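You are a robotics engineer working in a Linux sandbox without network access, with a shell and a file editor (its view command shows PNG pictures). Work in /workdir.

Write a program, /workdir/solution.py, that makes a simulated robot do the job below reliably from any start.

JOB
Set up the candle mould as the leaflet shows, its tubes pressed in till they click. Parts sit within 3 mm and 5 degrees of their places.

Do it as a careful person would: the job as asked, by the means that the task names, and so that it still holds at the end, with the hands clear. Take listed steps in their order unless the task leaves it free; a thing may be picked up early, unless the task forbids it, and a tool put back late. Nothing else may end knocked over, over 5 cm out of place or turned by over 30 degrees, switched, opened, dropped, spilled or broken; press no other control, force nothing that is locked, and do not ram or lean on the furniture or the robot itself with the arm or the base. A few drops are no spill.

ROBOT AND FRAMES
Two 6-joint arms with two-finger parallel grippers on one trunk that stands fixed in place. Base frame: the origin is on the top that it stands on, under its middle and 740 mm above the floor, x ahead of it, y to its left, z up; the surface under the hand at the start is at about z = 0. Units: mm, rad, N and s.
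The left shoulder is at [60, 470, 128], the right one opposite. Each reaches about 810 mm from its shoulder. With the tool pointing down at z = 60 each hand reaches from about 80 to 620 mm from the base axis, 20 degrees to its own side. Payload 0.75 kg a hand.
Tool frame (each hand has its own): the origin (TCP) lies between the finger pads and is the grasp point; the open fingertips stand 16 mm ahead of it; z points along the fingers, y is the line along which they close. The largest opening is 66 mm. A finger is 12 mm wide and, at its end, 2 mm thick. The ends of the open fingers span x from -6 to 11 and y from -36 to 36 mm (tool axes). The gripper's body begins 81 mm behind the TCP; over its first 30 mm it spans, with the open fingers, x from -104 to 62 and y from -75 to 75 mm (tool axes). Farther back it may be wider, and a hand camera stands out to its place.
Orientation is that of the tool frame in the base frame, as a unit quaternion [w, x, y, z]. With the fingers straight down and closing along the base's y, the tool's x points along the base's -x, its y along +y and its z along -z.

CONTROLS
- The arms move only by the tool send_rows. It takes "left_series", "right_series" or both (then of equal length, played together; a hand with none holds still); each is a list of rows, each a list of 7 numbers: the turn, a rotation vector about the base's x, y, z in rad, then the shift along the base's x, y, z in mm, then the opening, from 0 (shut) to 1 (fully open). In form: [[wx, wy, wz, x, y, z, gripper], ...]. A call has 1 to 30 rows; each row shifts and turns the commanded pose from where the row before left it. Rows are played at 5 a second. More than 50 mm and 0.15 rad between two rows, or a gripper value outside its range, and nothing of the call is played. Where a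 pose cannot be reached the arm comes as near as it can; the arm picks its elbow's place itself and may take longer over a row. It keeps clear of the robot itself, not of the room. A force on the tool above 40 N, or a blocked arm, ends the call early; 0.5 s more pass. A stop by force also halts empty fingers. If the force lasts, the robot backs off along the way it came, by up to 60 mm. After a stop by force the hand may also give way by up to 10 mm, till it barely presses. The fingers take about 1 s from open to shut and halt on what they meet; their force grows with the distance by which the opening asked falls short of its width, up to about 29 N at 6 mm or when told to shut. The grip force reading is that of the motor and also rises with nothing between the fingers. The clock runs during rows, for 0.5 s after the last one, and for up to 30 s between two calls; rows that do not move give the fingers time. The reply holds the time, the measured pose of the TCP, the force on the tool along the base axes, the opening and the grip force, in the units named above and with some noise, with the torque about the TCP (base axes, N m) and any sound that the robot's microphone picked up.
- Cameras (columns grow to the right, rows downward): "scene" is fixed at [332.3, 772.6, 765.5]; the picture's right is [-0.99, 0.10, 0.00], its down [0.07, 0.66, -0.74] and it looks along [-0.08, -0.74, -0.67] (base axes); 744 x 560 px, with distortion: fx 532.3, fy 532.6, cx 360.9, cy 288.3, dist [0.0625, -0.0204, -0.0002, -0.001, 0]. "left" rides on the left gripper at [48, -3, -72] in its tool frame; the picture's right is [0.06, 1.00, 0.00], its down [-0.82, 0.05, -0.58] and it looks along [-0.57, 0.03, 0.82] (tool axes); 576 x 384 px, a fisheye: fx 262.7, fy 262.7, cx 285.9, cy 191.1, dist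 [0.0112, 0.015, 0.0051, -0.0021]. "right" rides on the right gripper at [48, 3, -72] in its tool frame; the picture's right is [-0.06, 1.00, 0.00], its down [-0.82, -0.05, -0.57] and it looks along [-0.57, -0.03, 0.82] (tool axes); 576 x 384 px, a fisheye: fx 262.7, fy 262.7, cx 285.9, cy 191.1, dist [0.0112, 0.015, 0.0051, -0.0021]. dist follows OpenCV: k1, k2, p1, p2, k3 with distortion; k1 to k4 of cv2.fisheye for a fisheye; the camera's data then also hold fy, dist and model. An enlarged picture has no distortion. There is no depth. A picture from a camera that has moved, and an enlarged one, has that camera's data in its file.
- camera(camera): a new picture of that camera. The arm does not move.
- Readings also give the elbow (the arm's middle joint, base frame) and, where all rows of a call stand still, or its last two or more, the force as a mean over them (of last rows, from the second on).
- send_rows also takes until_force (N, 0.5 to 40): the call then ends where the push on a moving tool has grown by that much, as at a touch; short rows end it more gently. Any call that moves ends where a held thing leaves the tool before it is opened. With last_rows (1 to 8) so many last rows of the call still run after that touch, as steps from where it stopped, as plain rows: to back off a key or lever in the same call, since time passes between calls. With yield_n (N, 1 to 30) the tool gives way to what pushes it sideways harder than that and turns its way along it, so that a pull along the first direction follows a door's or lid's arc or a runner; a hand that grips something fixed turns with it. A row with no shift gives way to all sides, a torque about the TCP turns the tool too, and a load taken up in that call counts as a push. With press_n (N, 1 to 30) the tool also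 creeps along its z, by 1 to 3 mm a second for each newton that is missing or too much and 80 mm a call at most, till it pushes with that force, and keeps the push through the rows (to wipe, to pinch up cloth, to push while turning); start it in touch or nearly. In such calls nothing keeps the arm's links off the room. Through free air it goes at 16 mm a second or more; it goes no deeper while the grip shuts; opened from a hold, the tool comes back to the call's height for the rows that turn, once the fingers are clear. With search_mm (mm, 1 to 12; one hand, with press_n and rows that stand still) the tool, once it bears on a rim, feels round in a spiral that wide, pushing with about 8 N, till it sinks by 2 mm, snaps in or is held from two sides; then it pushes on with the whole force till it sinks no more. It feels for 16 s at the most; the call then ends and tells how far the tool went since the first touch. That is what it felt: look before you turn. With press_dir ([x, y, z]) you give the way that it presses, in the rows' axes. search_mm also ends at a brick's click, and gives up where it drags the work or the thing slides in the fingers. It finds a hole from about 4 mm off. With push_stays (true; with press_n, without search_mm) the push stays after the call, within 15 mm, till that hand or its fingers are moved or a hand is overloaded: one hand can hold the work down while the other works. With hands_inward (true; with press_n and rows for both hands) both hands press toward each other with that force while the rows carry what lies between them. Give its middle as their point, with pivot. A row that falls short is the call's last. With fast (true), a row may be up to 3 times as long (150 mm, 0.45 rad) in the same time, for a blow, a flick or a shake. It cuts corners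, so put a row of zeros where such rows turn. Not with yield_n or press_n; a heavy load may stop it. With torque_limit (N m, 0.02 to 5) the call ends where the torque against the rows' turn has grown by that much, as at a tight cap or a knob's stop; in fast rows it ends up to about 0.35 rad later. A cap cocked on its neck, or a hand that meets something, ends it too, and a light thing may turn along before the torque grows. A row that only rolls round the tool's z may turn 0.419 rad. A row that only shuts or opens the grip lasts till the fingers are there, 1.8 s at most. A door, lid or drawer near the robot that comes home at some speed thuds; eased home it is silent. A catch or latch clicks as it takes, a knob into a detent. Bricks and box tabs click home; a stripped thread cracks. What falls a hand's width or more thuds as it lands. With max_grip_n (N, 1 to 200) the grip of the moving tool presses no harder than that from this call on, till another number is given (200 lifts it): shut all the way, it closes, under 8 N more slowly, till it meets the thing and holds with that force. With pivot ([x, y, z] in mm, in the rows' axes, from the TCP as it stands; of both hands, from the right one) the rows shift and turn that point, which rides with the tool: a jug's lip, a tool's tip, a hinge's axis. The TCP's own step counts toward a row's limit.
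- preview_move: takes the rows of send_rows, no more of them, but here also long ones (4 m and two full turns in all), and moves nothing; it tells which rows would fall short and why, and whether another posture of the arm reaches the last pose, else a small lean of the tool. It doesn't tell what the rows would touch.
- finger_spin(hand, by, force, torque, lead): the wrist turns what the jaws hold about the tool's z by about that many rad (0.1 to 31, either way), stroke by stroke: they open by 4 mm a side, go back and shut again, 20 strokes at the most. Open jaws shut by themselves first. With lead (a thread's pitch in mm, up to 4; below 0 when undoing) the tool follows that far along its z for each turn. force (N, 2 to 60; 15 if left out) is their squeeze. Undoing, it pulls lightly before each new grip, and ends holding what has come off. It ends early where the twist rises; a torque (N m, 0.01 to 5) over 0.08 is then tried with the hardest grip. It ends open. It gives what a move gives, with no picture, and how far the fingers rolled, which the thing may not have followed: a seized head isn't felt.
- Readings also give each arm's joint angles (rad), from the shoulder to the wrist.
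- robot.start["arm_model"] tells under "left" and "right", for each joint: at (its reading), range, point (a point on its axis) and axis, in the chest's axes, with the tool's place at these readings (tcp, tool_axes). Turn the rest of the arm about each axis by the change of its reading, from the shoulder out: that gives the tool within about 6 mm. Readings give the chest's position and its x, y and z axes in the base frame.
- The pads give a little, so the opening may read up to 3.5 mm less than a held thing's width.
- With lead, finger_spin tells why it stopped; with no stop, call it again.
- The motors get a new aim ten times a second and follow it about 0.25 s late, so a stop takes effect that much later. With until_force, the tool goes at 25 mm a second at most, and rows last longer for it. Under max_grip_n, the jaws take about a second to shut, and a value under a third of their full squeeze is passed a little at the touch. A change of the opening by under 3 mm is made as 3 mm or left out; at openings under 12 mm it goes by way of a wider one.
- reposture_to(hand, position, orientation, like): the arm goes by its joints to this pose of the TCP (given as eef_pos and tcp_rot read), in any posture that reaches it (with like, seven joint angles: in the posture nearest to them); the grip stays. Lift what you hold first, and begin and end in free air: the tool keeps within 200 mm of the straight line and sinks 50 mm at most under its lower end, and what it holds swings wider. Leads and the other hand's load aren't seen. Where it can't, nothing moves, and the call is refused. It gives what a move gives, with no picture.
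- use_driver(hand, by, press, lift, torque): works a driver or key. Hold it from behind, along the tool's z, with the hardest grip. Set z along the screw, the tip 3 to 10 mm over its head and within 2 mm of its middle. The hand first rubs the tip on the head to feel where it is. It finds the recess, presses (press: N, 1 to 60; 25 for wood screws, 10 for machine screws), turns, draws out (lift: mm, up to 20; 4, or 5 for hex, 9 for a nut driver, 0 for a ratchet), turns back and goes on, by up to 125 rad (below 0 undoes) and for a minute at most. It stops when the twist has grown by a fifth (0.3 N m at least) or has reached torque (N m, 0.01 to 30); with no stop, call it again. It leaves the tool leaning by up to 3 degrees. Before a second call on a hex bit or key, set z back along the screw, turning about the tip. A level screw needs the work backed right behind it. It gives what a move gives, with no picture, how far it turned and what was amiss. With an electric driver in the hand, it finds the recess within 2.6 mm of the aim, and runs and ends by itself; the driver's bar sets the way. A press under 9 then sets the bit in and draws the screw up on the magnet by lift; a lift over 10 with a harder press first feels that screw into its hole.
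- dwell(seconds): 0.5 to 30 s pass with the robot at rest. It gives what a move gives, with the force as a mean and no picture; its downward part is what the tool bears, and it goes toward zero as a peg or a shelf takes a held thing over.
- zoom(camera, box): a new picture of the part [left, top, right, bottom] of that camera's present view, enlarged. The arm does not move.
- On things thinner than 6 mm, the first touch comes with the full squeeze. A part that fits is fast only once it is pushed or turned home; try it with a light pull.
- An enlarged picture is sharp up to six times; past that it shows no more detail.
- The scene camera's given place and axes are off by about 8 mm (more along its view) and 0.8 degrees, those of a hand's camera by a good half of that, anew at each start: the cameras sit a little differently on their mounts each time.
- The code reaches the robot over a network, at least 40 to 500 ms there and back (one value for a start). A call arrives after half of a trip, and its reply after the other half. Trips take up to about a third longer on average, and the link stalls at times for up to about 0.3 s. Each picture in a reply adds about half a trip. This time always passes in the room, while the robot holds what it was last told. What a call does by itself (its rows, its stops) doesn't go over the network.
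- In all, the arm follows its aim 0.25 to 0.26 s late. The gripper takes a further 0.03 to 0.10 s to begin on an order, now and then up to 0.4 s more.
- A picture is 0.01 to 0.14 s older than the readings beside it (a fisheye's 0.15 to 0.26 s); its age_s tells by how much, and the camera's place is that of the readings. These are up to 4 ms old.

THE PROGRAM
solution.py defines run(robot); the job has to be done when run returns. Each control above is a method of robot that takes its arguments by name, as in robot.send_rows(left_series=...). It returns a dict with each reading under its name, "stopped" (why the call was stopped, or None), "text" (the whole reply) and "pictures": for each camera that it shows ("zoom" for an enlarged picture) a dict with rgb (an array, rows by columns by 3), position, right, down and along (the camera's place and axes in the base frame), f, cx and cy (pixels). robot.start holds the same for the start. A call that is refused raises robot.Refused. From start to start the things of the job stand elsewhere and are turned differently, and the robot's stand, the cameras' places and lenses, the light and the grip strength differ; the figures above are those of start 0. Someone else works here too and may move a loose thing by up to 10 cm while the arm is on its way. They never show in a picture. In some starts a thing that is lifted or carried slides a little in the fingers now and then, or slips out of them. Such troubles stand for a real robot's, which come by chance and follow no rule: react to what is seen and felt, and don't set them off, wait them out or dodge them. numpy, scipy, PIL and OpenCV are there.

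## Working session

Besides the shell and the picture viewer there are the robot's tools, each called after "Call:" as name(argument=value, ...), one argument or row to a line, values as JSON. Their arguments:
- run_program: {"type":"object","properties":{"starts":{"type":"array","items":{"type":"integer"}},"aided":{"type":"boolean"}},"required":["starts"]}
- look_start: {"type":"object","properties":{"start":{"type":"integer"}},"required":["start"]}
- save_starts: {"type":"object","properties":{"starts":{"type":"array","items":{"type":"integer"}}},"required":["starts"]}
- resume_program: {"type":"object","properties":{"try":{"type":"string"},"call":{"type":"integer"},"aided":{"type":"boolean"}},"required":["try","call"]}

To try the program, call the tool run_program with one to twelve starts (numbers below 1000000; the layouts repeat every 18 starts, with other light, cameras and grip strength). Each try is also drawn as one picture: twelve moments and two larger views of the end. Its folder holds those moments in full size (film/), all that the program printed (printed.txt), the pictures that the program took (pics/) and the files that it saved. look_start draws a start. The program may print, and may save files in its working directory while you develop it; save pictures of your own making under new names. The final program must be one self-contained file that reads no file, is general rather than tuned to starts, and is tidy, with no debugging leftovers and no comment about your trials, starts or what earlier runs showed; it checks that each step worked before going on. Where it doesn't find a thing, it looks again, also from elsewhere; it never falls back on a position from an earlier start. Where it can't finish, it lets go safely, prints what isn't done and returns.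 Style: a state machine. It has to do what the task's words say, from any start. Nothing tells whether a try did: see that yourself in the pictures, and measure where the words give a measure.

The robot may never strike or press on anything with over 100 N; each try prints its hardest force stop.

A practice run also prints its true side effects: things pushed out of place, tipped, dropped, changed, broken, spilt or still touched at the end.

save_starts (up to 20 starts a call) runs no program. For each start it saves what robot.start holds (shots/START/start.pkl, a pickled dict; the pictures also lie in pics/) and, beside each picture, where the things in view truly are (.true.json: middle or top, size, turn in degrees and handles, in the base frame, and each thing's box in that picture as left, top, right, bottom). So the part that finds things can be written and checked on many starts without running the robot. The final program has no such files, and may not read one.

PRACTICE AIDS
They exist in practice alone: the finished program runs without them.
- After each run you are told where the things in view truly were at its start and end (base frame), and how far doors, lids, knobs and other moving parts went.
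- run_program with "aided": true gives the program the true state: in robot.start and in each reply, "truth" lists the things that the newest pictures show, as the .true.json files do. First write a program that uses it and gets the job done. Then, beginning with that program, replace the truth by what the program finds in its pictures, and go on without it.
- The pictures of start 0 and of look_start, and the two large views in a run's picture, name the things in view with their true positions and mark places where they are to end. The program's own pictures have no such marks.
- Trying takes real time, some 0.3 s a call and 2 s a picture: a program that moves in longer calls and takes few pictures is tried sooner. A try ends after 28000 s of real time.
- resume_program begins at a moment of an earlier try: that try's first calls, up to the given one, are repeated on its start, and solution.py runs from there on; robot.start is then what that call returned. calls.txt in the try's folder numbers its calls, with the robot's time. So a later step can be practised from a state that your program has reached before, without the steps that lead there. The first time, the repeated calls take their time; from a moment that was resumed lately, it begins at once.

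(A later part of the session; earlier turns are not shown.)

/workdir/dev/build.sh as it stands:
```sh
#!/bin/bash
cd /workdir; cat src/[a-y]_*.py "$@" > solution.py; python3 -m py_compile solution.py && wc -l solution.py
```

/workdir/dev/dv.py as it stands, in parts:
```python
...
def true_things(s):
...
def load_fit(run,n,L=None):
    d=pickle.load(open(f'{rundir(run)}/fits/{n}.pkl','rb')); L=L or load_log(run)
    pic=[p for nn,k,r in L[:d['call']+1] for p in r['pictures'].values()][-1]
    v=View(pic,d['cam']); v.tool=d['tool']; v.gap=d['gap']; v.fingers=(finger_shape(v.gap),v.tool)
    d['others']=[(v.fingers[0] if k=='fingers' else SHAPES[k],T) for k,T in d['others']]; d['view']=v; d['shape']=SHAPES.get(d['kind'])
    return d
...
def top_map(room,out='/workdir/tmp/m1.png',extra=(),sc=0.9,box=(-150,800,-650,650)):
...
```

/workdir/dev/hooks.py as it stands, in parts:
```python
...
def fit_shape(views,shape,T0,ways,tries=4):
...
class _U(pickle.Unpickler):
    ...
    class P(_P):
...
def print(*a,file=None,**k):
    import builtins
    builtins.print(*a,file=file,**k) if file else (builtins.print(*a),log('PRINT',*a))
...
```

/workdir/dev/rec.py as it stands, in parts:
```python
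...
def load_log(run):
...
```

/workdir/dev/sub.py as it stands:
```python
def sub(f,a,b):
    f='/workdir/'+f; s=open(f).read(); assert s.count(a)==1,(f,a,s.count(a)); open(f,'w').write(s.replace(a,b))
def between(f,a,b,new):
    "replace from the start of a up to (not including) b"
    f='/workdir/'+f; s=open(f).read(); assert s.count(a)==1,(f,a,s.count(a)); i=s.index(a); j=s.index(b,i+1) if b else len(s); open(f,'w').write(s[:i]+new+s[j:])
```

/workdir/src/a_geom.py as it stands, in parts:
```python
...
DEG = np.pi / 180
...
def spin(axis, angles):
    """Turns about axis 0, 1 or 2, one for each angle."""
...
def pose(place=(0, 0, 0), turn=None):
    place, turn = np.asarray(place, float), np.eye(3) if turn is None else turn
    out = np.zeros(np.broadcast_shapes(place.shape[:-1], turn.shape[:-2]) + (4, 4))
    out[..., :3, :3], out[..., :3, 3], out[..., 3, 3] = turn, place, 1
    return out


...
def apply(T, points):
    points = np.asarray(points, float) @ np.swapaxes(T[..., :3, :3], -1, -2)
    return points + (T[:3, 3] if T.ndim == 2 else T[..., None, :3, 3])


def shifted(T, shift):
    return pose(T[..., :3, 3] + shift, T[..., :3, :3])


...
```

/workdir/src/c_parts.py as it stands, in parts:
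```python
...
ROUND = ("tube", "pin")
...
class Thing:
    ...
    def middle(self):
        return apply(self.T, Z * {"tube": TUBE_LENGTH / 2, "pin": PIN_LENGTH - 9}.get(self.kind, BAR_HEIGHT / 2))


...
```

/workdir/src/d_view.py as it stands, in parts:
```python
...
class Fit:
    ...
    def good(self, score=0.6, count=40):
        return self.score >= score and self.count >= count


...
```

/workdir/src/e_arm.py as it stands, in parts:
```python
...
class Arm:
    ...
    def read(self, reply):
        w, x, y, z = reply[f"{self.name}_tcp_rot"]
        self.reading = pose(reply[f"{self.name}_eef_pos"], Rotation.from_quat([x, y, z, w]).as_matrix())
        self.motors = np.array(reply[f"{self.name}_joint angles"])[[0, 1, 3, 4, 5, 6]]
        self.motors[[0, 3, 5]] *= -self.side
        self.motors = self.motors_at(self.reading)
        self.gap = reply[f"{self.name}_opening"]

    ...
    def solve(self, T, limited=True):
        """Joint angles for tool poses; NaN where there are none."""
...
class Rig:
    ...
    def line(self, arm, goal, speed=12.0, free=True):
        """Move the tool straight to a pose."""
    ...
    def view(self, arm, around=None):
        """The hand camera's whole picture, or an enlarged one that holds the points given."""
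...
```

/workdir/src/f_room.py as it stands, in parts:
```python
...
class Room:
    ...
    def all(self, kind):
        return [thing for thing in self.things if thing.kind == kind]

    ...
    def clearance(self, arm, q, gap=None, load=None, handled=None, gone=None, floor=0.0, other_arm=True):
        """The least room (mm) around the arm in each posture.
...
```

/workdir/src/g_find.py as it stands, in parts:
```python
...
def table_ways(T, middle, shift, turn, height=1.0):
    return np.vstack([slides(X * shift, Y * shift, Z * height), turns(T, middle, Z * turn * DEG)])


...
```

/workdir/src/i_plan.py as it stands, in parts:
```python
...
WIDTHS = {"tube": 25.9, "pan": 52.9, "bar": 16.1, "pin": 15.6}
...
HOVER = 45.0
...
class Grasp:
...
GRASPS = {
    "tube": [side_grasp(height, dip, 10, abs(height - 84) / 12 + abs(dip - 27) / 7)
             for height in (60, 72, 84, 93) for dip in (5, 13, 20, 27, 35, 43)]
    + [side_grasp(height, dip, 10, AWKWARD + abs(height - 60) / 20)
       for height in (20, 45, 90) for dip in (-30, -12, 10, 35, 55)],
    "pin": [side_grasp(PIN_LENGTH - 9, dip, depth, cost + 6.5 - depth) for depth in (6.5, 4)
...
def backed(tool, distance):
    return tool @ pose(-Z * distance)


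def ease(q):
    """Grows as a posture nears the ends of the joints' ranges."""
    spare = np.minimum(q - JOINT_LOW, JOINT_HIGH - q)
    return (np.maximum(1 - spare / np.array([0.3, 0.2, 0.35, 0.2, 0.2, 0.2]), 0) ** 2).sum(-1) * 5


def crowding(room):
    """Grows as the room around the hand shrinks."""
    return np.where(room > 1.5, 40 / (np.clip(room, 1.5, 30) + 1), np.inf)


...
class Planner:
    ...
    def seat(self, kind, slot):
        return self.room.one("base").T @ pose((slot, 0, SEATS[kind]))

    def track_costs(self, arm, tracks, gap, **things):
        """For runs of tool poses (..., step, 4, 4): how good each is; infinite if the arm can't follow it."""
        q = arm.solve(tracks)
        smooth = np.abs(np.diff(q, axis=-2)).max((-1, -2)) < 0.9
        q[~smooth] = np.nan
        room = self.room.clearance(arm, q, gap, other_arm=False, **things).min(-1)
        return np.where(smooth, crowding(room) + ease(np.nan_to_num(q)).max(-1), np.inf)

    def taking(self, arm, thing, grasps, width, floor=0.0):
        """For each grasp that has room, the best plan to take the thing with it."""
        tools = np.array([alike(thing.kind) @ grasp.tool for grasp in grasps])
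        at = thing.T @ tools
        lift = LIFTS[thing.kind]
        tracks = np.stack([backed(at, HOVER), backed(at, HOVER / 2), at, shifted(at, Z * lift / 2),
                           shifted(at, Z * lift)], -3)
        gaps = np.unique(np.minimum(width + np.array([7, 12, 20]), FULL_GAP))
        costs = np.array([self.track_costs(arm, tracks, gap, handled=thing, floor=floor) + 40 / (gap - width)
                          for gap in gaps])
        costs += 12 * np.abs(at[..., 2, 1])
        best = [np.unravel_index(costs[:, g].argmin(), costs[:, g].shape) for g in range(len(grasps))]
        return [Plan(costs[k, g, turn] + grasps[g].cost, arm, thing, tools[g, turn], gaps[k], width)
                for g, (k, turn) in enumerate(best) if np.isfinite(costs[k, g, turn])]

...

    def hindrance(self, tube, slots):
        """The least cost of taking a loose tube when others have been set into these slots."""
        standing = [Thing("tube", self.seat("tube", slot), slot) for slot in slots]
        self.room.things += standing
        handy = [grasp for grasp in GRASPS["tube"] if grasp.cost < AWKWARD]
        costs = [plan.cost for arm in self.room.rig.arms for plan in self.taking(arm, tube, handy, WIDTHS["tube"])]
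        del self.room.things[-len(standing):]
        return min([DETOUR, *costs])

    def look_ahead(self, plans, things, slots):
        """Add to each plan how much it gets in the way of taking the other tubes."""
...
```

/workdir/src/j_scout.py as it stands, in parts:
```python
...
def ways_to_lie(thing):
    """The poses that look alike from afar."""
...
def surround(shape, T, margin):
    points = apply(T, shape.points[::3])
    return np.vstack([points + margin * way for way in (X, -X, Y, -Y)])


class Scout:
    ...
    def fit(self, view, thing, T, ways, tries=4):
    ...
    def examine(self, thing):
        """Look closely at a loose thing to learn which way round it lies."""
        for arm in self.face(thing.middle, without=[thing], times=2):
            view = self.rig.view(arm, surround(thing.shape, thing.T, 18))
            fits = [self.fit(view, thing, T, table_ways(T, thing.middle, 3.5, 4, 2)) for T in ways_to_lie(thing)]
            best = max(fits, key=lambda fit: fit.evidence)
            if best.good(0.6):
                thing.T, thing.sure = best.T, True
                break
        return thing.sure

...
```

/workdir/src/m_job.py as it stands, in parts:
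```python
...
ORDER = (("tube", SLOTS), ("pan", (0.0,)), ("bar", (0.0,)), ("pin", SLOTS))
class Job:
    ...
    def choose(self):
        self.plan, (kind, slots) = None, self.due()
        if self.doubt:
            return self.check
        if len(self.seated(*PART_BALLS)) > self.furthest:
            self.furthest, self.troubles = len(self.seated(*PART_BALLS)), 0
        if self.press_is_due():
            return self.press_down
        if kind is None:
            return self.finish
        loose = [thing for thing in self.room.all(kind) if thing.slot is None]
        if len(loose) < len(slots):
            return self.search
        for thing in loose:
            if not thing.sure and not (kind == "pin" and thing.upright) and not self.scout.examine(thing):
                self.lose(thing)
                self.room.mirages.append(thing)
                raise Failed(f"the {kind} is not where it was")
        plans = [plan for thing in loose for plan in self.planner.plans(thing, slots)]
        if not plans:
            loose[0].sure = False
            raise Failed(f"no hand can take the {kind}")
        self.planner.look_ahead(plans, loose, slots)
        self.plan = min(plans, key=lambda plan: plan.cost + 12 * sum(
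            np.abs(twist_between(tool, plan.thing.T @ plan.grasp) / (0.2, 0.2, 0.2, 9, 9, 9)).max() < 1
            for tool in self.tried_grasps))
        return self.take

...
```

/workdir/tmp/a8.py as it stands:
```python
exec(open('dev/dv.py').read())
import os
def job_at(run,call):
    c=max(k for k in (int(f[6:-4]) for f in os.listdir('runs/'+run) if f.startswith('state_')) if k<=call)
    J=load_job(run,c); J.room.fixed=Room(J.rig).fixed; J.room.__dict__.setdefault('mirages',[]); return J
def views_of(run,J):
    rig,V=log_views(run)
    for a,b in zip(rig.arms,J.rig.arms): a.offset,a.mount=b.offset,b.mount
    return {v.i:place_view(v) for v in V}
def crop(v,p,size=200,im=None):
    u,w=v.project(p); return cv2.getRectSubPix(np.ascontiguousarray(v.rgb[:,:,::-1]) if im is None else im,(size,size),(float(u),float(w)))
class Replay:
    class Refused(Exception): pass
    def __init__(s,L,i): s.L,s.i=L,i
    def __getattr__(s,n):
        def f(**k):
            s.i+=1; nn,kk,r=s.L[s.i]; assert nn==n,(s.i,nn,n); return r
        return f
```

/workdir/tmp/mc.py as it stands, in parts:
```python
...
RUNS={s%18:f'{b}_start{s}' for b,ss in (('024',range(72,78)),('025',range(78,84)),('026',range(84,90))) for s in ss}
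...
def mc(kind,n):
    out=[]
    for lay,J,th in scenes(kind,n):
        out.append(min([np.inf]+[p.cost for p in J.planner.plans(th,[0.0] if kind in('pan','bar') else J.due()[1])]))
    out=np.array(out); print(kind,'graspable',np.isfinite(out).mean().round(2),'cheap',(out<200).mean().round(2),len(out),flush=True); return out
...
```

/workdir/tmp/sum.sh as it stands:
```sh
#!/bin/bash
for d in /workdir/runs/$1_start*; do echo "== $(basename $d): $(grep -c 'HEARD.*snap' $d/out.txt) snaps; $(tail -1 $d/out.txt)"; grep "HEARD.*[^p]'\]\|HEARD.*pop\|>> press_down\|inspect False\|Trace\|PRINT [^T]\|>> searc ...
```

```bash
cd /workdir && cat > tmp/e1.py <<'E'
import sys; sys.path.insert(0,'dev')
from sub import *
sub('src/i_plan.py','''    def track_costs(self, arm, tracks, gap, **things):''','''    def track_costs(self, arm, tracks, gap, slack=0.0, **things):''')
sub('src/i_plan.py','''crowding(room) + ease(np.nan_to_num(q))''','''crowding(room + slack) + ease(np.nan_to_num(q))''')
sub('src/i_plan.py','''    def taking(self, arm, thing, grasps, width, floor=0.0):''','''    def taking(self, arm, thing, grasps, width, floor=0.0, slack=0.0):''')
sub('src/i_plan.py','''self.track_costs(arm, tracks, gap, handled=thing, floor=floor) + 40 / (gap - width)''','''self.track_costs(arm, tracks, gap, slack, handled=thing, floor=floor) + 40 / (gap - width)''')
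sub('src/i_plan.py','''    def hindrance(self, tube, slots):''','''    def last_resorts(self, thing):
        """Ways to take a hemmed-in thing: at finer angles, less deeply and, if need be, brushing its neighbours."""
        turns = pose(turn=spin(2, np.array([-5, 0, 5] if thing.kind in ROUND else [0]) * DEG))
        grasps = [Grasp(backed(turn @ grasp.tool, back), grasp.cost + back)
                  for grasp in GRASPS[thing.kind] for turn in turns for back in {0, 4 * (thing.kind != "pin")}]
        for slack in (0, 2, 4):
            plans = [plan for arm in self.room.rig.arms
                     for plan in self.taking(arm, thing, grasps, WIDTHS[thing.kind], slack=slack)]
            if plans:
                break
        return plans

    def hindrance(self, tube, slots):''')
sub('src/m_job.py','''        if not plans:
            loose[0].sure = False''','''        plans = plans or [plan for thing in loose for plan in self.planner.last_resorts(thing)]
        if not plans:
            loose[0].sure = False''')
between('src/j_scout.py','''            view = self.rig.view(arm, surround(thing.shape, thing.T, 18))''','''            if best.good(0.6):
                thing.T, thing.sure''','''            view, fits = self.rig.view(arm, surround(thing.shape, thing.T, 24)), []
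            along = thing.T[:3, 2 if thing.kind in ROUND and not thing.upright else 0]
            for slide in (0, -12, 12, -24, 24):
                fits += [self.fit(view, thing, T, table_ways(T, thing.middle + slide * along, 3.5, 4, 2))
                         for T in shifted(np.array(ways_to_lie(thing)), slide * along * (1, 1, 0))]
                best = max(fits, key=lambda fit: fit.evidence)
                if best.good(0.8):
                    break
''')
E
python3 tmp/e1.py && sed -n '/def examine/,/return thing.sure/p' src/j_scout.py && grep -n "def shifted" -A4 src/a_geom.py
cat > tmp/c3.py <<'E'
exec(open('tmp/a8.py').read())
J=job_at('034_start127',201); R=J.room; P=J.planner
tube=[t for t in R.all('tube') if t.slot is None][0]
t0=time.time(); pl=P.last_resorts(tube); print(time.time()-t0,len(pl))
for p in sorted(pl,key=lambda p:p.cost)[:5]:
    at=tube.T@p.grasp; tr=np.stack([backed(at,HOVER),backed(at,HOVER/2),at,shifted(at,Z*20),shifted(at,Z*40)])
    print(round(p.cost,1),p.gap,p.grasp[:3,3].round(1),R.clearance(p.arm,p.arm.solve(tr),p.gap,handled=tube).round(1))
L=load_log('034_start127')
for n in (25,27,31,33,35,39,1,3,5):
    d=load_fit('034_start127',n,L); v=d['view']; th=Thing('tube',d['T0']); fits=[]; t0=time.time()
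    along=th.T[:3,2]
    for slide in (0,-12,12,-24,24):
        fits+=[fit_shape([(v,d['others'])],th.shape,T,table_ways(T,th.middle+slide*along,3.5,4,2)) for T in shifted(np.array(ways_to_lie(th)),slide*along*(1,1,0))]
        best=max(fits,key=lambda f:f.evidence)
        if best.good(0.8): break
    print(n,[round(f.score,2) for f in fits],Thing('tube',best.T).middle.round(),best.T[:3,2].round(2),round(time.time()-t0,1))
E
python3 tmp/c3.py
```

```text
    def examine(self, thing):
        """Look closely at a loose thing to learn which way round it lies."""
        for arm in self.face(thing.middle, without=[thing], times=2):
            view, fits = self.rig.view(arm, surround(thing.shape, thing.T, 24)), []
            along = thing.T[:3, 2 if thing.kind in ROUND and not thing.upright else 0]
            for slide in (0, -12, 12, -24, 24):
                fits += [self.fit(view, thing, T, table_ways(T, thing.middle + slide * along, 3.5, 4, 2))
                         for T in shifted(np.array(ways_to_lie(thing)), slide * along * (1, 1, 0))]
                best = max(fits, key=lambda fit: fit.evidence)
                if best.good(0.8):
                    break
            if best.good(0.6):
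                thing.T, thing.sure = best.T, True
                break
        return thing.sure
66:def shifted(T, shift):
67-    return pose(T[..., :3, 3] + shift, T[..., :3, :3])
68-
69-
70-def twisted(T, twist):
6.448307514190674 11
23.5 32.9 [-10.1   0.9  60.1] [16.3 10.8  3.7  3.7  3.9]
23.6 32.9 [-6.1  0.5 69.9] [13.4  8.2  2.1  3.7  3.4]
26.4 32.9 [-10.    0.9  70.8] [15.1  9.   2.4  4.2  4.8]
26.7 37.9 [-10.   -0.   70.8] [10.8  6.3  1.6  2.4  1.8]
28.4 32.9 [-9.9  1.8 60.1] [23.8 10.5  2.1  8.1  9.2]
25 [np.float64(0.55), np.float64(0.53), np.float64(0.32), np.float64(0.35), np.float64(0.85), np.float64(0.55)] [ 298. -487.   16.] [ 0.99 -0.13  0.03] 0.8
27 [np.float64(0.54), np.float64(0.62), np.float64(0.34), np.float64(0.37), np.float64(0.87), np.float64(0.59)] [ 297. -487.   17.] [ 0.99 -0.12  0.03] 0.8
31 [np.float64(0.23), np.float64(0.23), np.float64(0.19), np.float64(0.19), np.float64(0.41), np.float64(0.7), np.float64(0.19), np.float64(0.22), np.float64(0.4), np.float64(0.7)] [ 300. -487.   16.] [ 0.99 -0.13  0.03] 1.2
33 [np.float64(0.3), np.float64(0.35), np.float64(0.24), np.float64(0.32), np.float64(0.55), np.float64(0.91)] [ 298. -486.   18.] [ 0.99 -0.13  0.03] 0.8
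35 [np.float64(0.2), np.float64(0.23), np.float64(0.17), np.float64(0.2), np.float64(0.24), np.float64(0.26), np.float64(0.12), np.float64(0.15), np.float64(0.33), np.float64(0.34)] [ 309. -488.   14.] [ 0.99 -0.13  0.03] 1.6
39 [np.float64(0.29), np.float64(0.25), np.float64(0.32), np.float64(0.29), np.float64(0.25), np.float64(0.21), np.float64(0.46), np.float64(0.48), np.float64(0.23), np.float64(0.16)] [ 287. -486.   15.] [ 0.99 -0.13  0.03] 1.4
1 [np.float64(0.86), np.float64(0.6)] [ 262. -431.   16.] [ 1.   -0.02  0.03] 0.3
3 [np.float64(0.43), np.float64(0.68), np.float64(0.43), np.float64(0.68), np.float64(0.36), np.float64(0.33), np.float64(0.33), np.float64(0.28), np.float64(0.3), np.float64(0.25)] [ -35. -178.   15.] [-0.25 -0.97  0.03] 1.3
5 [np.float64(0.6), np.float64(0.83)] [ 161. -309.   15.] [ 0.12 -0.99  0.03] 0.4
```

```bash
cd /workdir && cat tmp/mc.py | head -30; cat > tmp/c4.py <<'E'
src=open('tmp/mc.py').read()
exec(open('tmp/a8.py').read()); exec([l for l in src.split('\n') if l.startswith('RUNS')][0]) if False else None
E
ls runs | tr '\n' ' '
```

```text
exec(open('tmp/a8.py').read())
RUNS={s%18:f'{b}_start{s}' for b,ss in (('024',range(72,78)),('025',range(78,84)),('026',range(84,90))) for s in ss}
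def scenes(kind,n,seed=0):
    rng=np.random.default_rng(seed)
    for lay,run in RUNS.items():
        c=min(int(f[6:-4]) for f in os.listdir('runs/'+run) if f.startswith('state_'))
        for k in range(n):
            J=job_at(run,c); R=J.room; P=J.planner
            if lay==10: R.things=[t for t in R.things if t.kind not in('tube','leaflet')]+[t for t in true_things(10) if t.kind in('tube','leaflet')]
            if lay in(6,11): R.things=[t for t in R.things if t.kind!='tube']+[t for t in true_things(lay) if t.kind=='tube']
            for kd,slots in ORDER:
                ths=R.all(kd); rng.shuffle(ths); sl=list(rng.permutation(slots)); m=len(slots) if kd!=kind else rng.integers(len(slots))
                for t,s in list(zip(ths,sl))[:m]: t.T,t.slot=P.seat(kd,s),float(s)
                if kd==kind: th=ths[m]; break
            a,b=th.middle[:2],R.one('base').middle[:2]; R.things.remove(th)
            while True:
                p=a+(b-a)*rng.uniform(0,1)**1.5+rng.normal(0,45,2); th.T=flat_pose(*p,rng.uniform(0,6.3))@RESTS[kind][rng.integers(len(RESTS[kind]))]
                pts=apply(th.T,np.vstack([th.shape.points,np.outer(np.arange(0,120,5),Z)*(kind in ROUND)]))
                if min(sh.distance(apply(inv(T),pts)).min() for sh,T in R.fixed+R.scenery())>(2 if kind=='pin' else 0): break
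            R.things.append(th); yield lay,J,th
def mc(kind,n):
    out=[]
    for lay,J,th in scenes(kind,n):
        out.append(min([np.inf]+[p.cost for p in J.planner.plans(th,[0.0] if kind in('pan','bar') else J.due()[1])]))
    out=np.array(out); print(kind,'graspable',np.isfinite(out).mean().round(2),'cheap',(out<200).mean().round(2),len(out),flush=True); return out
if __name__=='__main__' and 'mc.py' in sys.argv[0]:
    for kind in sys.argv[1:]: mc(kind,6)
024_start72 024_start73 024_start74 024_start75 024_start76 024_start77 025_start78 025_start79 025_start80 025_start81 025_start82 025_start83 026_start84 026_start85 026_start86 026_start87 026_start88 026_start89 027_start90 027_start91 027_start92 027_start93 027_start94 027_start95 029_start100 029_start101 029_start96 029_start97 029_start98 029_start99 030_start100 031_start102 031_start103 031_start104 031_start105 031_start106 031_start107 032_start108 032_start109 032_start114 032_start118 032_start119 032_start125 033_start126 033_start127 033_start128 033_start129 033_start130 033_start131 034_start127 
```

```bash
cd /workdir && cat > tmp/c4.py <<'E'
# how marginal is each step of each layout? least room over the best plan, with noise on the estimates
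exec(open('tmp/mc.py').read())
rng=np.random.default_rng(1)
for lay in map(int,sys.argv[1].split(',')):
    run=RUNS[lay]
    c=min(int(f[6:-4]) for f in os.listdir('runs/'+run) if f.startswith('state_'))
    rows=[]
    for k in range(3):
        J=job_at(run,c); R=J.room; P=J.planner
        if lay==10: R.things=[t for t in R.things if t.kind not in('tube','leaflet')]+[t for t in true_things(10) if t.kind in('tube','leaflet')]
        if lay in(6,11): R.things=[t for t in R.things if t.kind!='tube']+[t for t in true_things(lay) if t.kind=='tube']
        for t in R.all('tube'):
            if not t.upright: t.T=ways_to_lie(t)[rng.integers(2)]
        for t in R.things:
            if t.kind!='base': t.T=shifted(t.T,np.r_[rng.normal(0,1.5,2),0])
        out=[]
        for kd,slots in ORDER:
            slots=list(slots)
            while slots:
                loose=[t for t in R.all(kd) if t.slot is None]
                plans=[p for t in loose for p in P.plans(t,slots)]; tag=''
                if not plans: plans=[p for t in loose for p in P.last_resorts(t)]; tag='!'
                if not plans: out.append('NONE'); t,s=loose[0],slots[0]
                else:
                    own={id(p):p.cost for p in plans}
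                    P.look_ahead(plans,loose,slots); p=min(plans,key=lambda p:p.cost); out.append(f'{own[id(p)]:.0f}{tag}')
                    t,s=p.thing,slots[0] if p.slot is None else p.slot
                t.T,t.slot=P.seat(kd,s),s; slots.remove(s)
        rows.append(' '.join(out))
    print(lay,' | '.join(rows),flush=True)
E
export OMP_NUM_THREADS=1 OPENBLAS_NUM_THREADS=1; (timeout 560 python3 tmp/c4.py 0,1,2,3,4,5,6,7,8 > tmp/c4a.txt 2>&1 &  timeout 560 python3 tmp/c4.py 9,10,11,12,13,14,15,16,17 > tmp/c4b.txt 2>&1; wait); cat tmp/c4a.txt tmp/c4b.txt
```

```text
0 14 9 19 9 9 9 10 17 | 17 9 15 9 9 9 10 14 | 7 11 226 9 9 9 10 16
1 7 20 28! 9 12 9 10 10 | 7 20 24! 9 12 9 10 10 | 7 24 23! 9 12 9 10 10
2 8 6 9 9 10 8 8 14 | 6 10 24 9 10 8 8 14 | 7 6 6 9 10 8 8 14
3 6 8 9 9 9 8 8 16 | 6 6 10 9 9 8 8 8 | 8 8 10 9 9 8 8 16
4 34 7 17 9 9 8 8 14 | 11 7 8 9 9 8 8 14 | 18 6 17 9 9 8 8 14
5 6 8 8 8 9 8 8 16 | 6 9 8 8 9 8 8 16 | 6 8 8 8 9 8 8 16
6 5 13 9 10 10 8 8 9 | 5 7 8 10 10 8 8 9 | 5 12 7 10 10 8 8 9
7 12 6 218 10 10 8 8 16 | 12 6 6 10 10 8 8 16 | 12 6 218 10 10 8 8 16
8 6 6 15 9 9 8 8 13 | 6 12 221 9 9 9 8 16 | 6 11 222 9 9 8 8 12
9 6 6 10 8 10 8 8 8 | 6 6 6 8 10 8 8 8 | 6 6 7 8 10 8 8 8
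10 6 8 222 10 9 8 8 9 | 6 8 221 10 9 8 8 9 | 9 8 22! 10 9 8 8 9
11 6 5 26 9 9 8 8 16 | 6 5 30 9 9 8 8 16 | 5 6 26 9 9 8 8 16
12 7 211 39! 9 9 8 8 11 | 19 6 37! 9 9 8 8 11 | 19 212 29! 9 9 8 8 11
13 6 6 8 8 9 8 8 9 | 6 7 27 8 9 8 8 9 | 6 7 23 8 9 8 8 9
14 9 7 12 8 9 8 8 16 | 8 7 6 8 9 8 8 16 | 8 7 12 8 9 8 8 16
15 6 6 13 8 9 8 8 8 | 6 6 12 8 9 8 8 8 | 6 6 13 8 9 8 8 8
16 41 6 14 10 10 10 10 18 | 7 6 14 10 10 10 10 18 | 7 6 14 10 10 10 10 18
17 7 6 218 9 9 8 8 8 | 6 6 6 9 9 8 8 8 | 7 6 218 9 9 8 8 8
```

```bash
cd /workdir && cat > tmp/c5.py <<'E'
exec(open('tmp/mc.py').read())
run=RUNS[12]
c=min(int(f[6:-4]) for f in os.listdir('runs/'+run) if f.startswith('state_'))
J=job_at(run,c); R=J.room
print([(t.kind,t.middle.round().tolist()) for t in R.things])
print([(t.kind,t.middle.round().tolist(),t.T[:3,2].round(2).tolist()) for t in true_things(12) if t.kind=='tube'])
im=top_map(R,None,sc=0.8)
for t in R.all('tube'):
    a,b=apply(t.T,[0*Z,120*Z]); px=lambda p:(int((650-p[1])*.8),int((800-p[0])*.8)); cv2.line(im,px(a),px(b),(90,90,90),20)
cv2.imwrite('tmp/m1.png',im)
E
python3 tmp/c5.py; grep -h ">> take\|>> put_down" runs/026_start84/out.txt runs/031_start102/out.txt | cut -c1-150 | head -24
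```

```text
[('base', [305.0, -55.0, 9.0]), ('leaflet', [654.0, -1.0, 11.0]), ('pin block', [397.0, 195.0, 10.0]), ('pin', [399.0, 253.0, 144.0]), ('pin', [398.0, 134.0, 144.0]), ('pin', [398.0, 193.0, 145.0]), ('tube block', [277.0, 215.0, 10.0]), ('pan', [155.0, -273.0, 9.0]), ('bar', [358.0, -295.0, 9.0]), ('tube', [112.0, 38.0, 15.0]), ('tube', [480.0, 259.0, 15.0]), ('tube', [322.0, 266.0, 15.0])]
[('tube', [329.0, 270.0, 15.0], [-0.03, 1.0, 0.03]), ('tube', [478.0, 258.0, 15.0], [0.59, 0.81, 0.03]), ('tube', [118.0, 41.0, 15.0], [0.05, -1.0, 0.03])]
[53] >> take 134s c0 ('right', 'tube', array([114.,  36.,  19.]), -60.0, np.float64(8.0), np.float64(45.9))
[66] >> take 174s c0 ('right', 'tube', array([107., -37.,  14.]), 0.0, np.float64(7.5), np.float64(45.9))
[97] >> take 240s c1 ('left', 'tube', array([475., 254.,  17.]), 60.0, np.float64(6.4), np.float64(45.9))
[125] >> take 302s c2 ('left', 'tube', array([327., 265.,  17.]), -60.0, np.float64(53.5), np.float64(32.9))
[178] >> take 407s c3 ('right', 'pan', array([ 155., -272.,   11.]), 0.0, np.float64(8.0), np.float64(66.0))
[210] >> take 462s c3 ('right', 'bar', array([ 357., -295.,    9.]), 0.0, np.float64(9.4), np.float64(36.1))
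[250] >> take 541s c3 ('left', 'pin', array([399., 253., 144.]), 60.0, np.float64(8.2), np.float64(35.6))
[285] >> take 606s c3 ('left', 'pin', array([398., 193., 145.]), 0.0, np.float64(8.2), np.float64(35.6))
[318] >> take 663s c3 ('right', 'pin', array([398., 134., 144.]), -60.0, np.float64(11.1), np.float64(35.6))
[51] >> take 146s c0 ('right', 'tube', array([113.,  38.,  15.]), -60.0, np.float64(10.0), np.float64(45.9))
[86] >> take 230s c0 ('right', 'tube', array([ 430., -104.,   17.]), 60.0, np.float64(12.6), np.float64(45.9))
[139] >> take 345s c1 ('left', 'tube', array([475., 255.,  17.]), -60.0, np.float64(5.8), np.float64(45.9))
[191] >> take 456s c2 ('left', 'tube', array([326., 266.,  17.]), 0.0, np.float64(39.7), np.float64(32.9))
[232] >> take 544s c3 ('right', 'pan', array([ 156., -271.,   10.]), 0.0, np.float64(8.1), np.float64(66.0))
[259] >> take 602s c3 ('left', 'pan', array([ 170., -134.,   19.]), None, np.float64(217.5), np.float64(66.0))
[305] >> take 700s c3 ('right', 'bar', array([ 358., -294.,   10.]), 0.0, np.float64(9.3), np.float64(36.1))
[333] >> take 760s c3 ('right', 'bar', array([418., -34.,  21.]), None, np.float64(216.6), np.float64(36.1))
[355] >> take 826s c3 ('right', 'bar', array([403., -56.,  11.]), 0.0, np.float64(12.5), np.float64(36.1))
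[395] >> take 898s c3 ('left', 'pin', array([400., 256., 144.]), 60.0, np.float64(8.2), np.float64(35.6))
[434] >> take 977s c3 ('left', 'pin', array([398., 194., 145.]), 0.0, np.float64(8.2), np.float64(35.6))
[470] >> take 1044s c3 ('right', 'pin', array([398., 135., 144.]), -60.0, np.float64(11.2), np.float64(35.6))
```

View /workdir/tmp/m1.png

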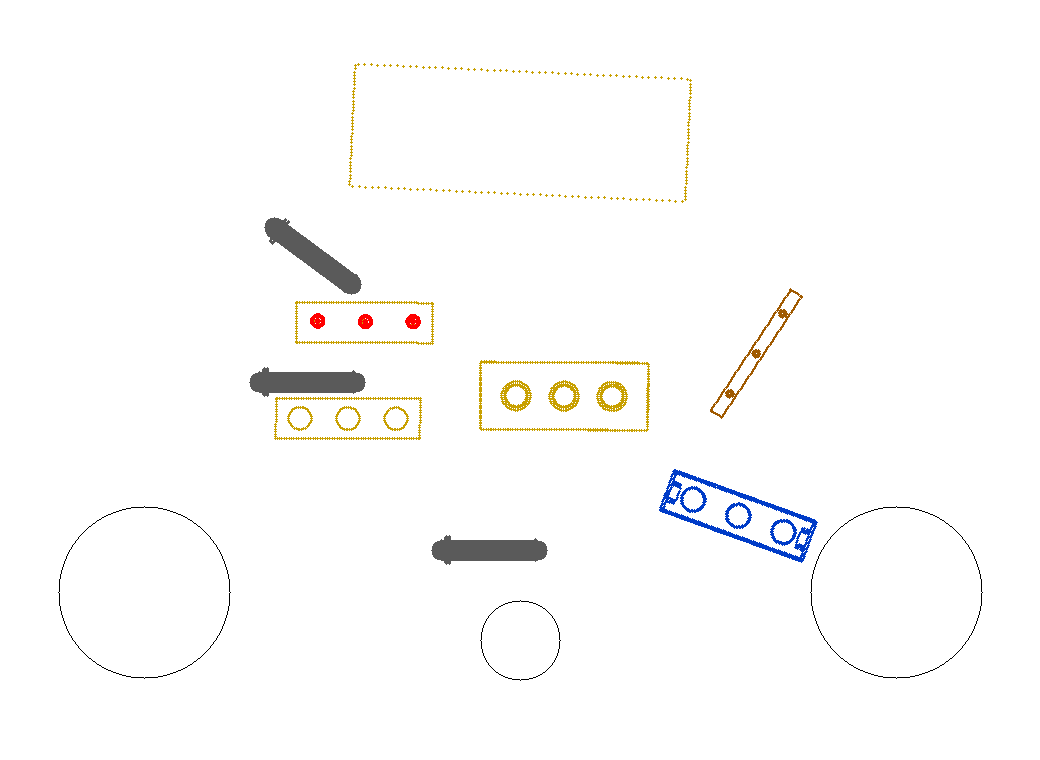

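```bash
cd /workdir && rm -rf runs/027_* runs/029_* runs/030_* && dev/build.sh dev/hooks.py
```

```text
2517 solution.py
```

Call:
run_program(
  starts=[127,136,138,145,132,133],
)

```text
start 127: the program ran to its end; ended at 790 s after 382 calls; force stops 0; side effects: none; picture: runs/035_start127/film.png
truly, at the start (base frame, mm): pouring pan middle [328.0, 230.0, 13.0], turned -2.0 degrees; wick bar middle [145.0, 138.0, 9.0], turned 15.0 degrees; wick pin middle [99.0, -309.0, 79.0], turned 90.0 degrees; wick pin middle [99.0, -249.0, 79.0], turned 90.0 degrees; wick pin middle [99.0, -189.0, 79.0], turned 90.0 degrees; mould tube middle [164.0, -308.0, 14.0], turned 7.0 degrees; mould tube middle [267.0, -430.0, 14.0], turned 90.0 degrees; mould tube middle [-34.0, -180.0, 14.0], turned -14.0 degrees; tube block middle [220.0, -270.0, 11.0], turned 90.0 degrees; pin block middle [100.0, -250.0, 25.0], turned 90.0 degrees
truly, at the end (base frame, mm): pouring pan middle [190.0, 0.0, 147.0], turned 90.0 degrees; wick bar middle [190.0, -1.0, 158.0], turned -90.0 degrees; wick pin middle [190.0, 0.0, 111.0], turned 12.0 degrees; wick pin middle [190.0, 59.0, 111.0], turned 76.0 degrees; wick pin middle [189.0, -60.0, 111.0], turned -142.0 degrees; mould tube middle [190.0, 0.0, 80.0], turned -121.0 degrees; mould tube middle [190.0, 60.0, 80.0], turned -104.0 degrees; mould tube middle [190.0, -60.0, 80.0], turned -127.0 degrees; tube block middle [220.0, -270.0, 11.0], turned 90.0 degrees; pin block middle [99.0, -252.0, 25.0], turned 90.0 degrees
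The candle mould is set up.

start 136: the program ran to its end; ended at 760 s after 382 calls; force stops 0; side effects: none; picture: runs/035_start136/film.png
truly, at the start (base frame, mm): pouring pan middle [47.0, -281.0, 13.0], turned -1.0 degrees; wick bar middle [343.0, -187.0, 9.0], turned 110.0 degrees; wick pin middle [296.0, 208.0, 79.0], turned -79.0 degrees; wick pin middle [308.0, 149.0, 79.0], turned -79.0 degrees; wick pin middle [320.0, 90.0, 79.0], turned -79.0 degrees; mould tube middle [66.0, 152.0, 14.0], turned 167.0 degrees; mould tube middle [180.0, 339.0, 14.0], turned -118.0 degrees; mould tube middle [311.0, -21.0, 14.0], turned -157.0 degrees; leaflet middle [543.0, -115.0, 133.0], turned -91.0 degrees; pin block middle [306.0, 149.0, 25.0], turned -79.0 degrees; tube block middle [180.0, 220.0, 11.0], turned -90.0 degrees
truly, at the end (base frame, mm): pouring pan middle [209.0, -49.0, 147.0], turned 90.0 degrees; wick bar middle [209.0, -48.0, 158.0], turned -90.0 degrees; wick pin middle [210.0, 12.0, 111.0], turned -176.0 degrees; wick pin middle [209.0, -48.0, 111.0], turned -90.0 degrees; wick pin middle [209.0, -108.0, 111.0], turned -101.0 degrees; mould tube middle [210.0, 10.0, 80.0], turned 60.0 degrees; mould tube middle [210.0, -110.0, 80.0], turned 90.0 degrees; mould tube middle [210.0, -50.0, 80.0], turned 62.0 degrees; tube block middle [180.0, 220.0, 11.0], turned -90.0 degrees; pin block middle [306.0, 149.0, 25.0], turned -79.0 degrees
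The candle mould is set up.

start 138: the program ran to its end; ended at 844 s after 406 calls; force stops 0; side effects: none; picture: runs/035_start138/film.png
truly, at the start (base frame, mm): pouring pan middle [161.0, -269.0, 13.0], turned -110.0 degrees; wick bar middle [365.0, -290.0, 9.0], turned 147.0 degrees; wick pin middle [401.0, 259.0, 79.0], turned -90.0 degrees; wick pin middle [401.0, 199.0, 79.0], turned -90.0 degrees; wick pin middle [401.0, 139.0, 79.0], turned -90.0 degrees; mould tube middle [329.0, 270.0, 14.0], turned -178.0 degrees; mould tube middle [478.0, 258.0, 14.0], turned 144.0 degrees; mould tube middle [118.0, 41.0, 14.0], turned 3.0 degrees; tube block middle [280.0, 220.0, 11.0], turned -90.0 degrees; pin block middle [400.0, 200.0, 25.0], turned -90.0 degrees; leaflet middle [658.0, 0.0, 133.0], turned -93.0 degrees
truly, at the end (base frame, mm): pouring pan middle [309.0, -51.0, 147.0], turned 90.0 degrees; wick bar middle [309.0, -51.0, 158.0], turned 90.0 degrees; wick pin middle [309.0, -52.0, 111.0], turned -60.0 degrees; wick pin middle [308.0, 9.0, 111.0], turned -61.0 degrees; wick pin middle [310.0, -112.0, 111.0], turned -105.0 degrees; mould tube middle [310.0, 10.0, 80.0], turned -29.0 degrees; mould tube middle [310.0, -50.0, 80.0], turned -1.0 degrees; mould tube middle [310.0, -110.0, 80.0], turned -179.0 degrees; tube block middle [280.0, 220.0, 11.0], turned -90.0 degrees; pin block middle [399.0, 200.0, 25.0], turned -90.0 degrees
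take: the bar is not under the hand
The candle mould is set up.

start 145: the program ran to its end; ended at 787 s after 363 calls; force stops 0; side effects: none; picture: runs/035_start145/film.png
truly, at the start (base frame, mm): pouring pan middle [328.0, 230.0, 13.0], turned -2.0 degrees; wick bar middle [145.0, 138.0, 9.0], turned 15.0 degrees; wick pin middle [99.0, -309.0, 79.0], turned 90.0 degrees; wick pin middle [99.0, -249.0, 79.0], turned 90.0 degrees; wick pin middle [99.0, -189.0, 79.0], turned 90.0 degrees; mould tube middle [164.0, -308.0, 14.0], turned 7.0 degrees; mould tube middle [267.0, -430.0, 14.0], turned 89.0 degrees; mould tube middle [-34.0, -180.0, 14.0], turned -14.0 degrees; tube block middle [220.0, -270.0, 11.0], turned 90.0 degrees; pin block middle [100.0, -250.0, 25.0], turned 90.0 degrees
truly, at the end (base frame, mm): pouring pan middle [190.0, 1.0, 147.0], turned 90.0 degrees; wick bar middle [190.0, 1.0, 158.0], turned -90.0 degrees; wick pin middle [190.0, 1.0, 111.0], turned 14.0 degrees; wick pin middle [190.0, 61.0, 111.0], turned 76.0 degrees; wick pin middle [190.0, -59.0, 111.0], turned -177.0 degrees; mould tube middle [190.0, 0.0, 80.0], turned -120.0 degrees; mould tube middle [190.0, 60.0, 80.0], turned -104.0 degrees; mould tube middle [190.0, -60.0, 80.0], turned -126.0 degrees; tube block middle [221.0, -270.0, 11.0], turned 91.0 degrees; pin block middle [99.0, -250.0, 25.0], turned 90.0 degrees
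put_down: stopped in row 7 (right hand): the held thing left the tool; the commanded pose is now the measured one
The candle mould is set up.

start 132: the program ran to its end; ended at 911 s after 439 calls; force stops 0; side effects: none; picture: runs/035_start132/film.png
truly, at the start (base frame, mm): pouring pan middle [152.0, -255.0, 13.0], turned -11.0 degrees; wick bar middle [334.0, -180.0, 9.0], turned 130.0 degrees; wick pin middle [424.0, 238.0, 79.0], turned -81.0 degrees; wick pin middle [434.0, 179.0, 79.0], turned -81.0 degrees; wick pin middle [443.0, 120.0, 79.0], turned -81.0 degrees; mould tube middle [246.0, 104.0, 60.0], turned 52.0 degrees; mould tube middle [214.0, 35.0, 14.0], turned -35.0 degrees; mould tube middle [214.0, -71.0, 14.0], turned -3.0 degrees; pin block middle [432.0, 180.0, 25.0], turned -81.0 degrees; tube block middle [280.0, 320.0, 11.0], turned -90.0 degrees; leaflet middle [669.0, 22.0, 133.0], turned -85.0 degrees
truly, at the end (base frame, mm): pouring pan middle [310.0, 51.0, 147.0], turned -90.0 degrees; wick bar middle [311.0, 52.0, 158.0], turned 90.0 degrees; wick pin middle [311.0, 112.0, 111.0], turned -33.0 degrees; wick pin middle [311.0, 52.0, 111.0], turned -28.0 degrees; wick pin middle [311.0, -8.0, 111.0], turned -79.0 degrees; mould tube middle [310.0, 50.0, 80.0], turned -11.0 degrees; mould tube middle [310.0, 110.0, 80.0], turned 13.0 degrees; mould tube middle [310.0, -10.0, 80.0], turned -150.0 degrees; tube block middle [280.0, 320.0, 11.0], turned -90.0 degrees; pin block middle [432.0, 180.0, 25.0], turned -81.0 degrees
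take: the tube has been moved
set_in: the pan does not go in
The candle mould is set up.

start 133: the program ran to its end; ended at 730 s after 377 calls; force stops 0; side effects: none; picture: runs/035_start133/film.png
truly, at the start (base frame, mm): pouring pan middle [183.0, -248.0, 13.0], turned -74.0 degrees; wick bar middle [156.0, 9.0, 9.0], turned -23.0 degrees; wick pin middle [509.0, 315.0, 79.0], turned -113.0 degrees; wick pin middle [485.0, 260.0, 79.0], turned -113.0 degrees; wick pin middle [462.0, 205.0, 79.0], turned -113.0 degrees; mould tube middle [369.0, 496.0, 14.0], turned 141.0 degrees; mould tube middle [300.0, 187.0, 14.0], turned 94.0 degrees; mould tube middle [129.0, 315.0, 14.0], turned -52.0 degrees; tube block middle [280.0, 320.0, 11.0], turned -90.0 degrees; pin block middle [484.0, 261.0, 25.0], turned -113.0 degrees; leaflet middle [693.0, -52.0, 133.0], turned -95.0 degrees
truly, at the end (base frame, mm): pouring pan middle [309.0, 50.0, 147.0], turned 90.0 degrees; wick bar middle [309.0, 49.0, 158.0], turned -90.0 degrees; wick pin middle [309.0, 108.0, 111.0], turned -116.0 degrees; wick pin middle [309.0, 48.0, 111.0], turned -117.0 degrees; wick pin middle [310.0, -11.0, 111.0], turned 27.0 degrees; mould tube middle [310.0, 50.0, 80.0], turned 1.0 degrees; mould tube middle [310.0, -10.0, 80.0], turned -42.0 degrees; mould tube middle [310.0, 110.0, 80.0], turned -14.0 degrees; tube block middle [280.0, 320.0, 11.0], turned -90.0 degrees; pin block middle [485.0, 261.0, 25.0], turned -113.0 degrees
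The candle mould is set up.
```

```bash
cd /workdir && cp -r src bak/src_035 && tmp/sum.sh 035; grep -n -B22 -A32 "the pan does not go in" runs/035_start132/out.txt | cut -c1-170
```

```text
== 035_start127: 3 snaps; [382] END real 622 cpu 86 MB 423
[84]    HEARD ['heard: snap'] play ['push', 'push', 'press_held', 'press', 'g']
[119]    HEARD ['heard: snap'] play ['push', 'push', 'press_held', 'press', 'g']
[156]    HEARD ['heard: snap'] play ['push', 'push', 'press_held', 'press', 'g']
== 035_start132: 4 snaps; [439] END real 756 cpu 163 MB 441
[84] >> press_down 212s c0 
[99]    HEARD ['heard: snap'] play ['push', 'push', 'bear_down', 'press_down', 'g']
[107] PRINT take: the tube has been moved
[108] >> search 274s c1 
[181]    HEARD ['heard: snap'] play ['push', 'push', 'press_held', 'press', 'g']
[222] >> press_down 536s c2 
[237]    HEARD ['heard: snap'] play ['push', 'push', 'bear_down', 'press_down', 'g']
[268]    lowered False [ 0.2 -0.2  0.1  0.8  0.2  4.1] [4.3, 6.6, 3.3] 53.7 23.4 []
[268] PRINT set_in: the pan does not go in
[281]    HEARD ['heard: pop'] play ['follow', 'line', 'lower', 'lower', 'set_in']
[282]    HEARD ['heard: snap'] play ['set_gap', 'let_go', 'release', 'g', 'run']
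== 035_start133: 3 snaps; [377] END real 590 cpu 84 MB 440
[85] >> press_down 195s c0 
[98]    HEARD ['heard: snap'] play ['push', 'push', 'bear_down', 'press_down', 'g']
[136] >> press_down 296s c1 
[149]    HEARD ['heard: snap'] play ['push', 'push', 'bear_down', 'press_down', 'g']
[183] >> press_down 378s c2 
[195]    HEARD ['heard: snap'] play ['push', 'push', 'bear_down', 'press_down', 'g']
== 035_start136: 3 snaps; [382] END real 617 cpu 93 MB 442
[80]    HEARD ['heard: snap'] play ['push', 'push', 'press_held', 'press', 'g']
[115]    HEARD ['heard: snap'] play ['push', 'push', 'press_held', 'press', 'g']
[134] >> put_down 281s c2 
[172] >> press_down 361s c2 
[185]    HEARD ['heard: snap'] play ['push', 'push', 'bear_down', 'press_down', 'g']
== 035_start138: 3 snaps; [406] END real 617 cpu 91 MB 443
[96] >> press_down 236s c0 
[111]    HEARD ['heard: snap'] play ['push', 'push', 'bear_down', 'press_down', 'g']
[149] >> press_down 345s c1 
[164]    HEARD ['heard: snap'] play ['push', 'push', 'bear_down', 'press_down', 'g']
[210]    HEARD ['heard: snap'] play ['push', 'push', 'press_held', 'press', 'g']
[251] PRINT take: the bar is not under the hand
[252] >> search 553s c3 
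== 035_start145: 3 snaps; [363] END real 612 cpu 95 MB 566
[83]    HEARD ['heard: snap'] play ['push', 'push', 'press_held', 'press', 'g']
[118]    HEARD ['heard: snap'] play ['push', 'push', 'press_held', 'press', 'g']
[134] >> put_down 298s c2 
[135] PRINT put_down: stopped in row 7 (right hand): the held thing left the tool; the commanded pose is now the measured one
[143] >> search 316s c2 
[174]    HEARD ['heard: snap'] play ['push', 'push', 'press_held', 'press', 'g']
144-[237]    push 27 [ 0.1  0.1 -0.   0.3 -0.  -0.8]  [0.6, -0.56, 19.33] 20.0 0.0 ['heard: snap']
145-[241] >> choose 571s c3 
146-[244]    fit65 examine pan 0.92 n710 m0.75 [ 0.   0.  -0.1  0.5 -0.7  0.8]
147-[244]    fit66 examine pan 0.88 n321 m0.60 [-0.   0.  -0.1 -0.6 -0.5 -7.3]
148-[244] >> take 579s c3 ('right', 'pan', array([ 147., -255.,   10.]), 0.0, np.float64(9.2), np.float64(66.0))
149-[248]    fit67 measure pan 0.97 n551 m0.72 [-0.1 -0.2  0.1 -0.4 -0.7 -0.3]
150-[250]    fit68 measure pan 0.94 n537 m0.69 [-0.  -0.   0.  -0.2 -0.3 -0. ]
151-[251]    settle 3.7 -> [-0.5 -0.8 -0.5] [ 0.2 -0.   0.1] 1
152-[252]    settle 0.8 -> [-0.5 -0.3 -0.6] [-0.1  0.1 -0.1] 0
153-[254] >> carry 595s c3 
154-[255]    fit69 measure_held pan 0.92 n526 m0.67 [ 0.2  0.  -0.   0.4  0.2  0.2]
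155-[256] >> set_in 601s c3 
156-[257]    fit70 measure_held pan 0.94 n519 m0.71 [ 0.3 -0.2  0.  -0.   0.1  0.6]
157-[257]    fit71 measure stand 0.89 n209 m0.63 [ 0.1  0.1  0.  -0.4 -0.1  1. ]
158-[261]    settle 3.8 -> [-0.5 -0.3  0.2] [ 0.   0.1 -0.1] 3
159-[262]    fit72 measure_held pan 0.93 n519 m0.70 [ 0.  0. -0. -0. -0.  0.]
160-[262]    fit73 measure stand 0.84 n192 m0.62 [ 0.3  0.3  0.1 -0.8  0.2  0.6]
161-[266]    settle 1.4 -> [-0.3  0.8  0.3] [ 0.3  0.  -0.2] 3
162-[267]    fit74 measure_held pan 0.92 n519 m0.69 [-0.   0.  -0.  -0.  -0.1 -0.1]
163-[267]    fit75 measure stand 0.80 n198 m0.61 [0.5 0.  0.  0.1 1.2 0.8]
164-[267]    lined [ 0.3  0.1 -0.2 -0.6  0.4 11.1] [4.8, 9.3, 2.2] 53.7 22.9 []
165-[268]    lowered False [ 0.2 -0.2  0.1  0.8  0.2  4.1] [4.3, 6.6, 3.3] 53.7 23.4 []
166:[268] PRINT set_in: the pan does not go in
167-[268] >> recover 618s c3 
168-[269] >> carry 620s c3 
169-[270]    fit76 measure_held pan 0.95 n524 m0.71 [-0.1 -0.  -0.   0.   0.   0. ]
170-[271] >> set_in 622s c3 
171-[272]    fit77 measure_held pan 0.95 n519 m0.71 [-0. -0.  0.  0.  0.  0.]
172-[272]    fit78 measure stand 0.89 n199 m0.62 [ 0.1 -0.1 -0.   0.1 -0.3  0.9]
173-[274]    settle 1.9 -> [ 0.3  0.2 -0.3] [-0.  -0.1  0.2] 1
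174-[275]    fit79 measure_held pan 0.94 n519 m0.71 [ 0.  0. -0. -0. -0. -0.]
175-[275]    fit80 measure stand 0.88 n192 m0.65 [ 0.3  0.4  0.  -0.6  0.2  0.5]
176-[279]    settle 1.1 -> [-1.  -0.3  0.9] [-0.   0.2  0.1] 3
177-[280]    fit81 measure_held pan 0.94 n519 m0.71 [-0.  -0.  -0.  -0.  -0.1 -0.1]
178-[280]    fit82 measure stand 0.82 n192 m0.63 [ 0.4  0.2  0.1 -0.5  0.1  0.8]
179-[280]    lined [-0.   0.2  0.1 -0.8 -0.2 11.5] [-2.8, -4.3, -3.6] 53.7 22.8 []
180-[281]    HEARD ['heard: pop'] play ['follow', 'line', 'lower', 'lower', 'set_in']
181-[281]    lowered True [-0.  -0.   0.1  0.7  0.4  1.1] [-1.6, -2.1, -3.1] 53.7 23.4 ['heard: pop']
182-[281] >> release 636s c2 
183-[282]    HEARD ['heard: snap'] play ['set_gap', 'let_go', 'release', 'g', 'run']
184-[284]    fit83 measure stand 1.00 n184 m0.81 [ 0.2  0.   0.  -0.2  0.1  0.3]
185-[284]    fit84 inspect pan 0.88 n500 m0.69 [-0.1 -0.   0.2 -0.2  0.9  0.9]
186-[284]    fit85 inspect pan 0.87 n526 m0.69 [-0.   0.   0.2 -0.2  0.9  1. ]
187-[284]    inspect True pan 
188-[284] >> choose 640s c3 
189-[286]    fit86 examine bar 0.97 n278 m0.81 [ 0.   0.  -0.  -1.6 -1.4 -0. ]
190-[286]    fit87 examine bar 0.97 n216 m0.49 [ -0.   -0.   -0.    1.3  -4.9 -14. ]
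191-[286] >> take 645s c3 ('right', 'bar', array([ 328., -180.,    9.]), 0.0, np.float64(10.4), np.float64(36.1))
192-[291]    fit88 measure bar 1.00 n254 m0.81 [ 0.  -0.   0.   1.1 -0.2  0.5]
193-[293]    fit89 measure bar 0.98 n192 m0.75 [-0.   0.1 -0.  -0.3 -0.1  0.1]
194-[294]    settle 2.6 -> [0.4 0.  0.6] [ 0.  -0.2  0.1] 1
195-[296]    settle 1.4 -> [ 0.7 -0.6 -0.9] [ 0.  -0.  -0.2] 1
196-[298] >> carry 666s c3 
197-[299]    fit90 measure_held bar 0.98 n186 m0.73 [-0.2 -0.3 -0.   0.6 -0.5 -0.3]
198-[300] >> set_in 671s c3 
```

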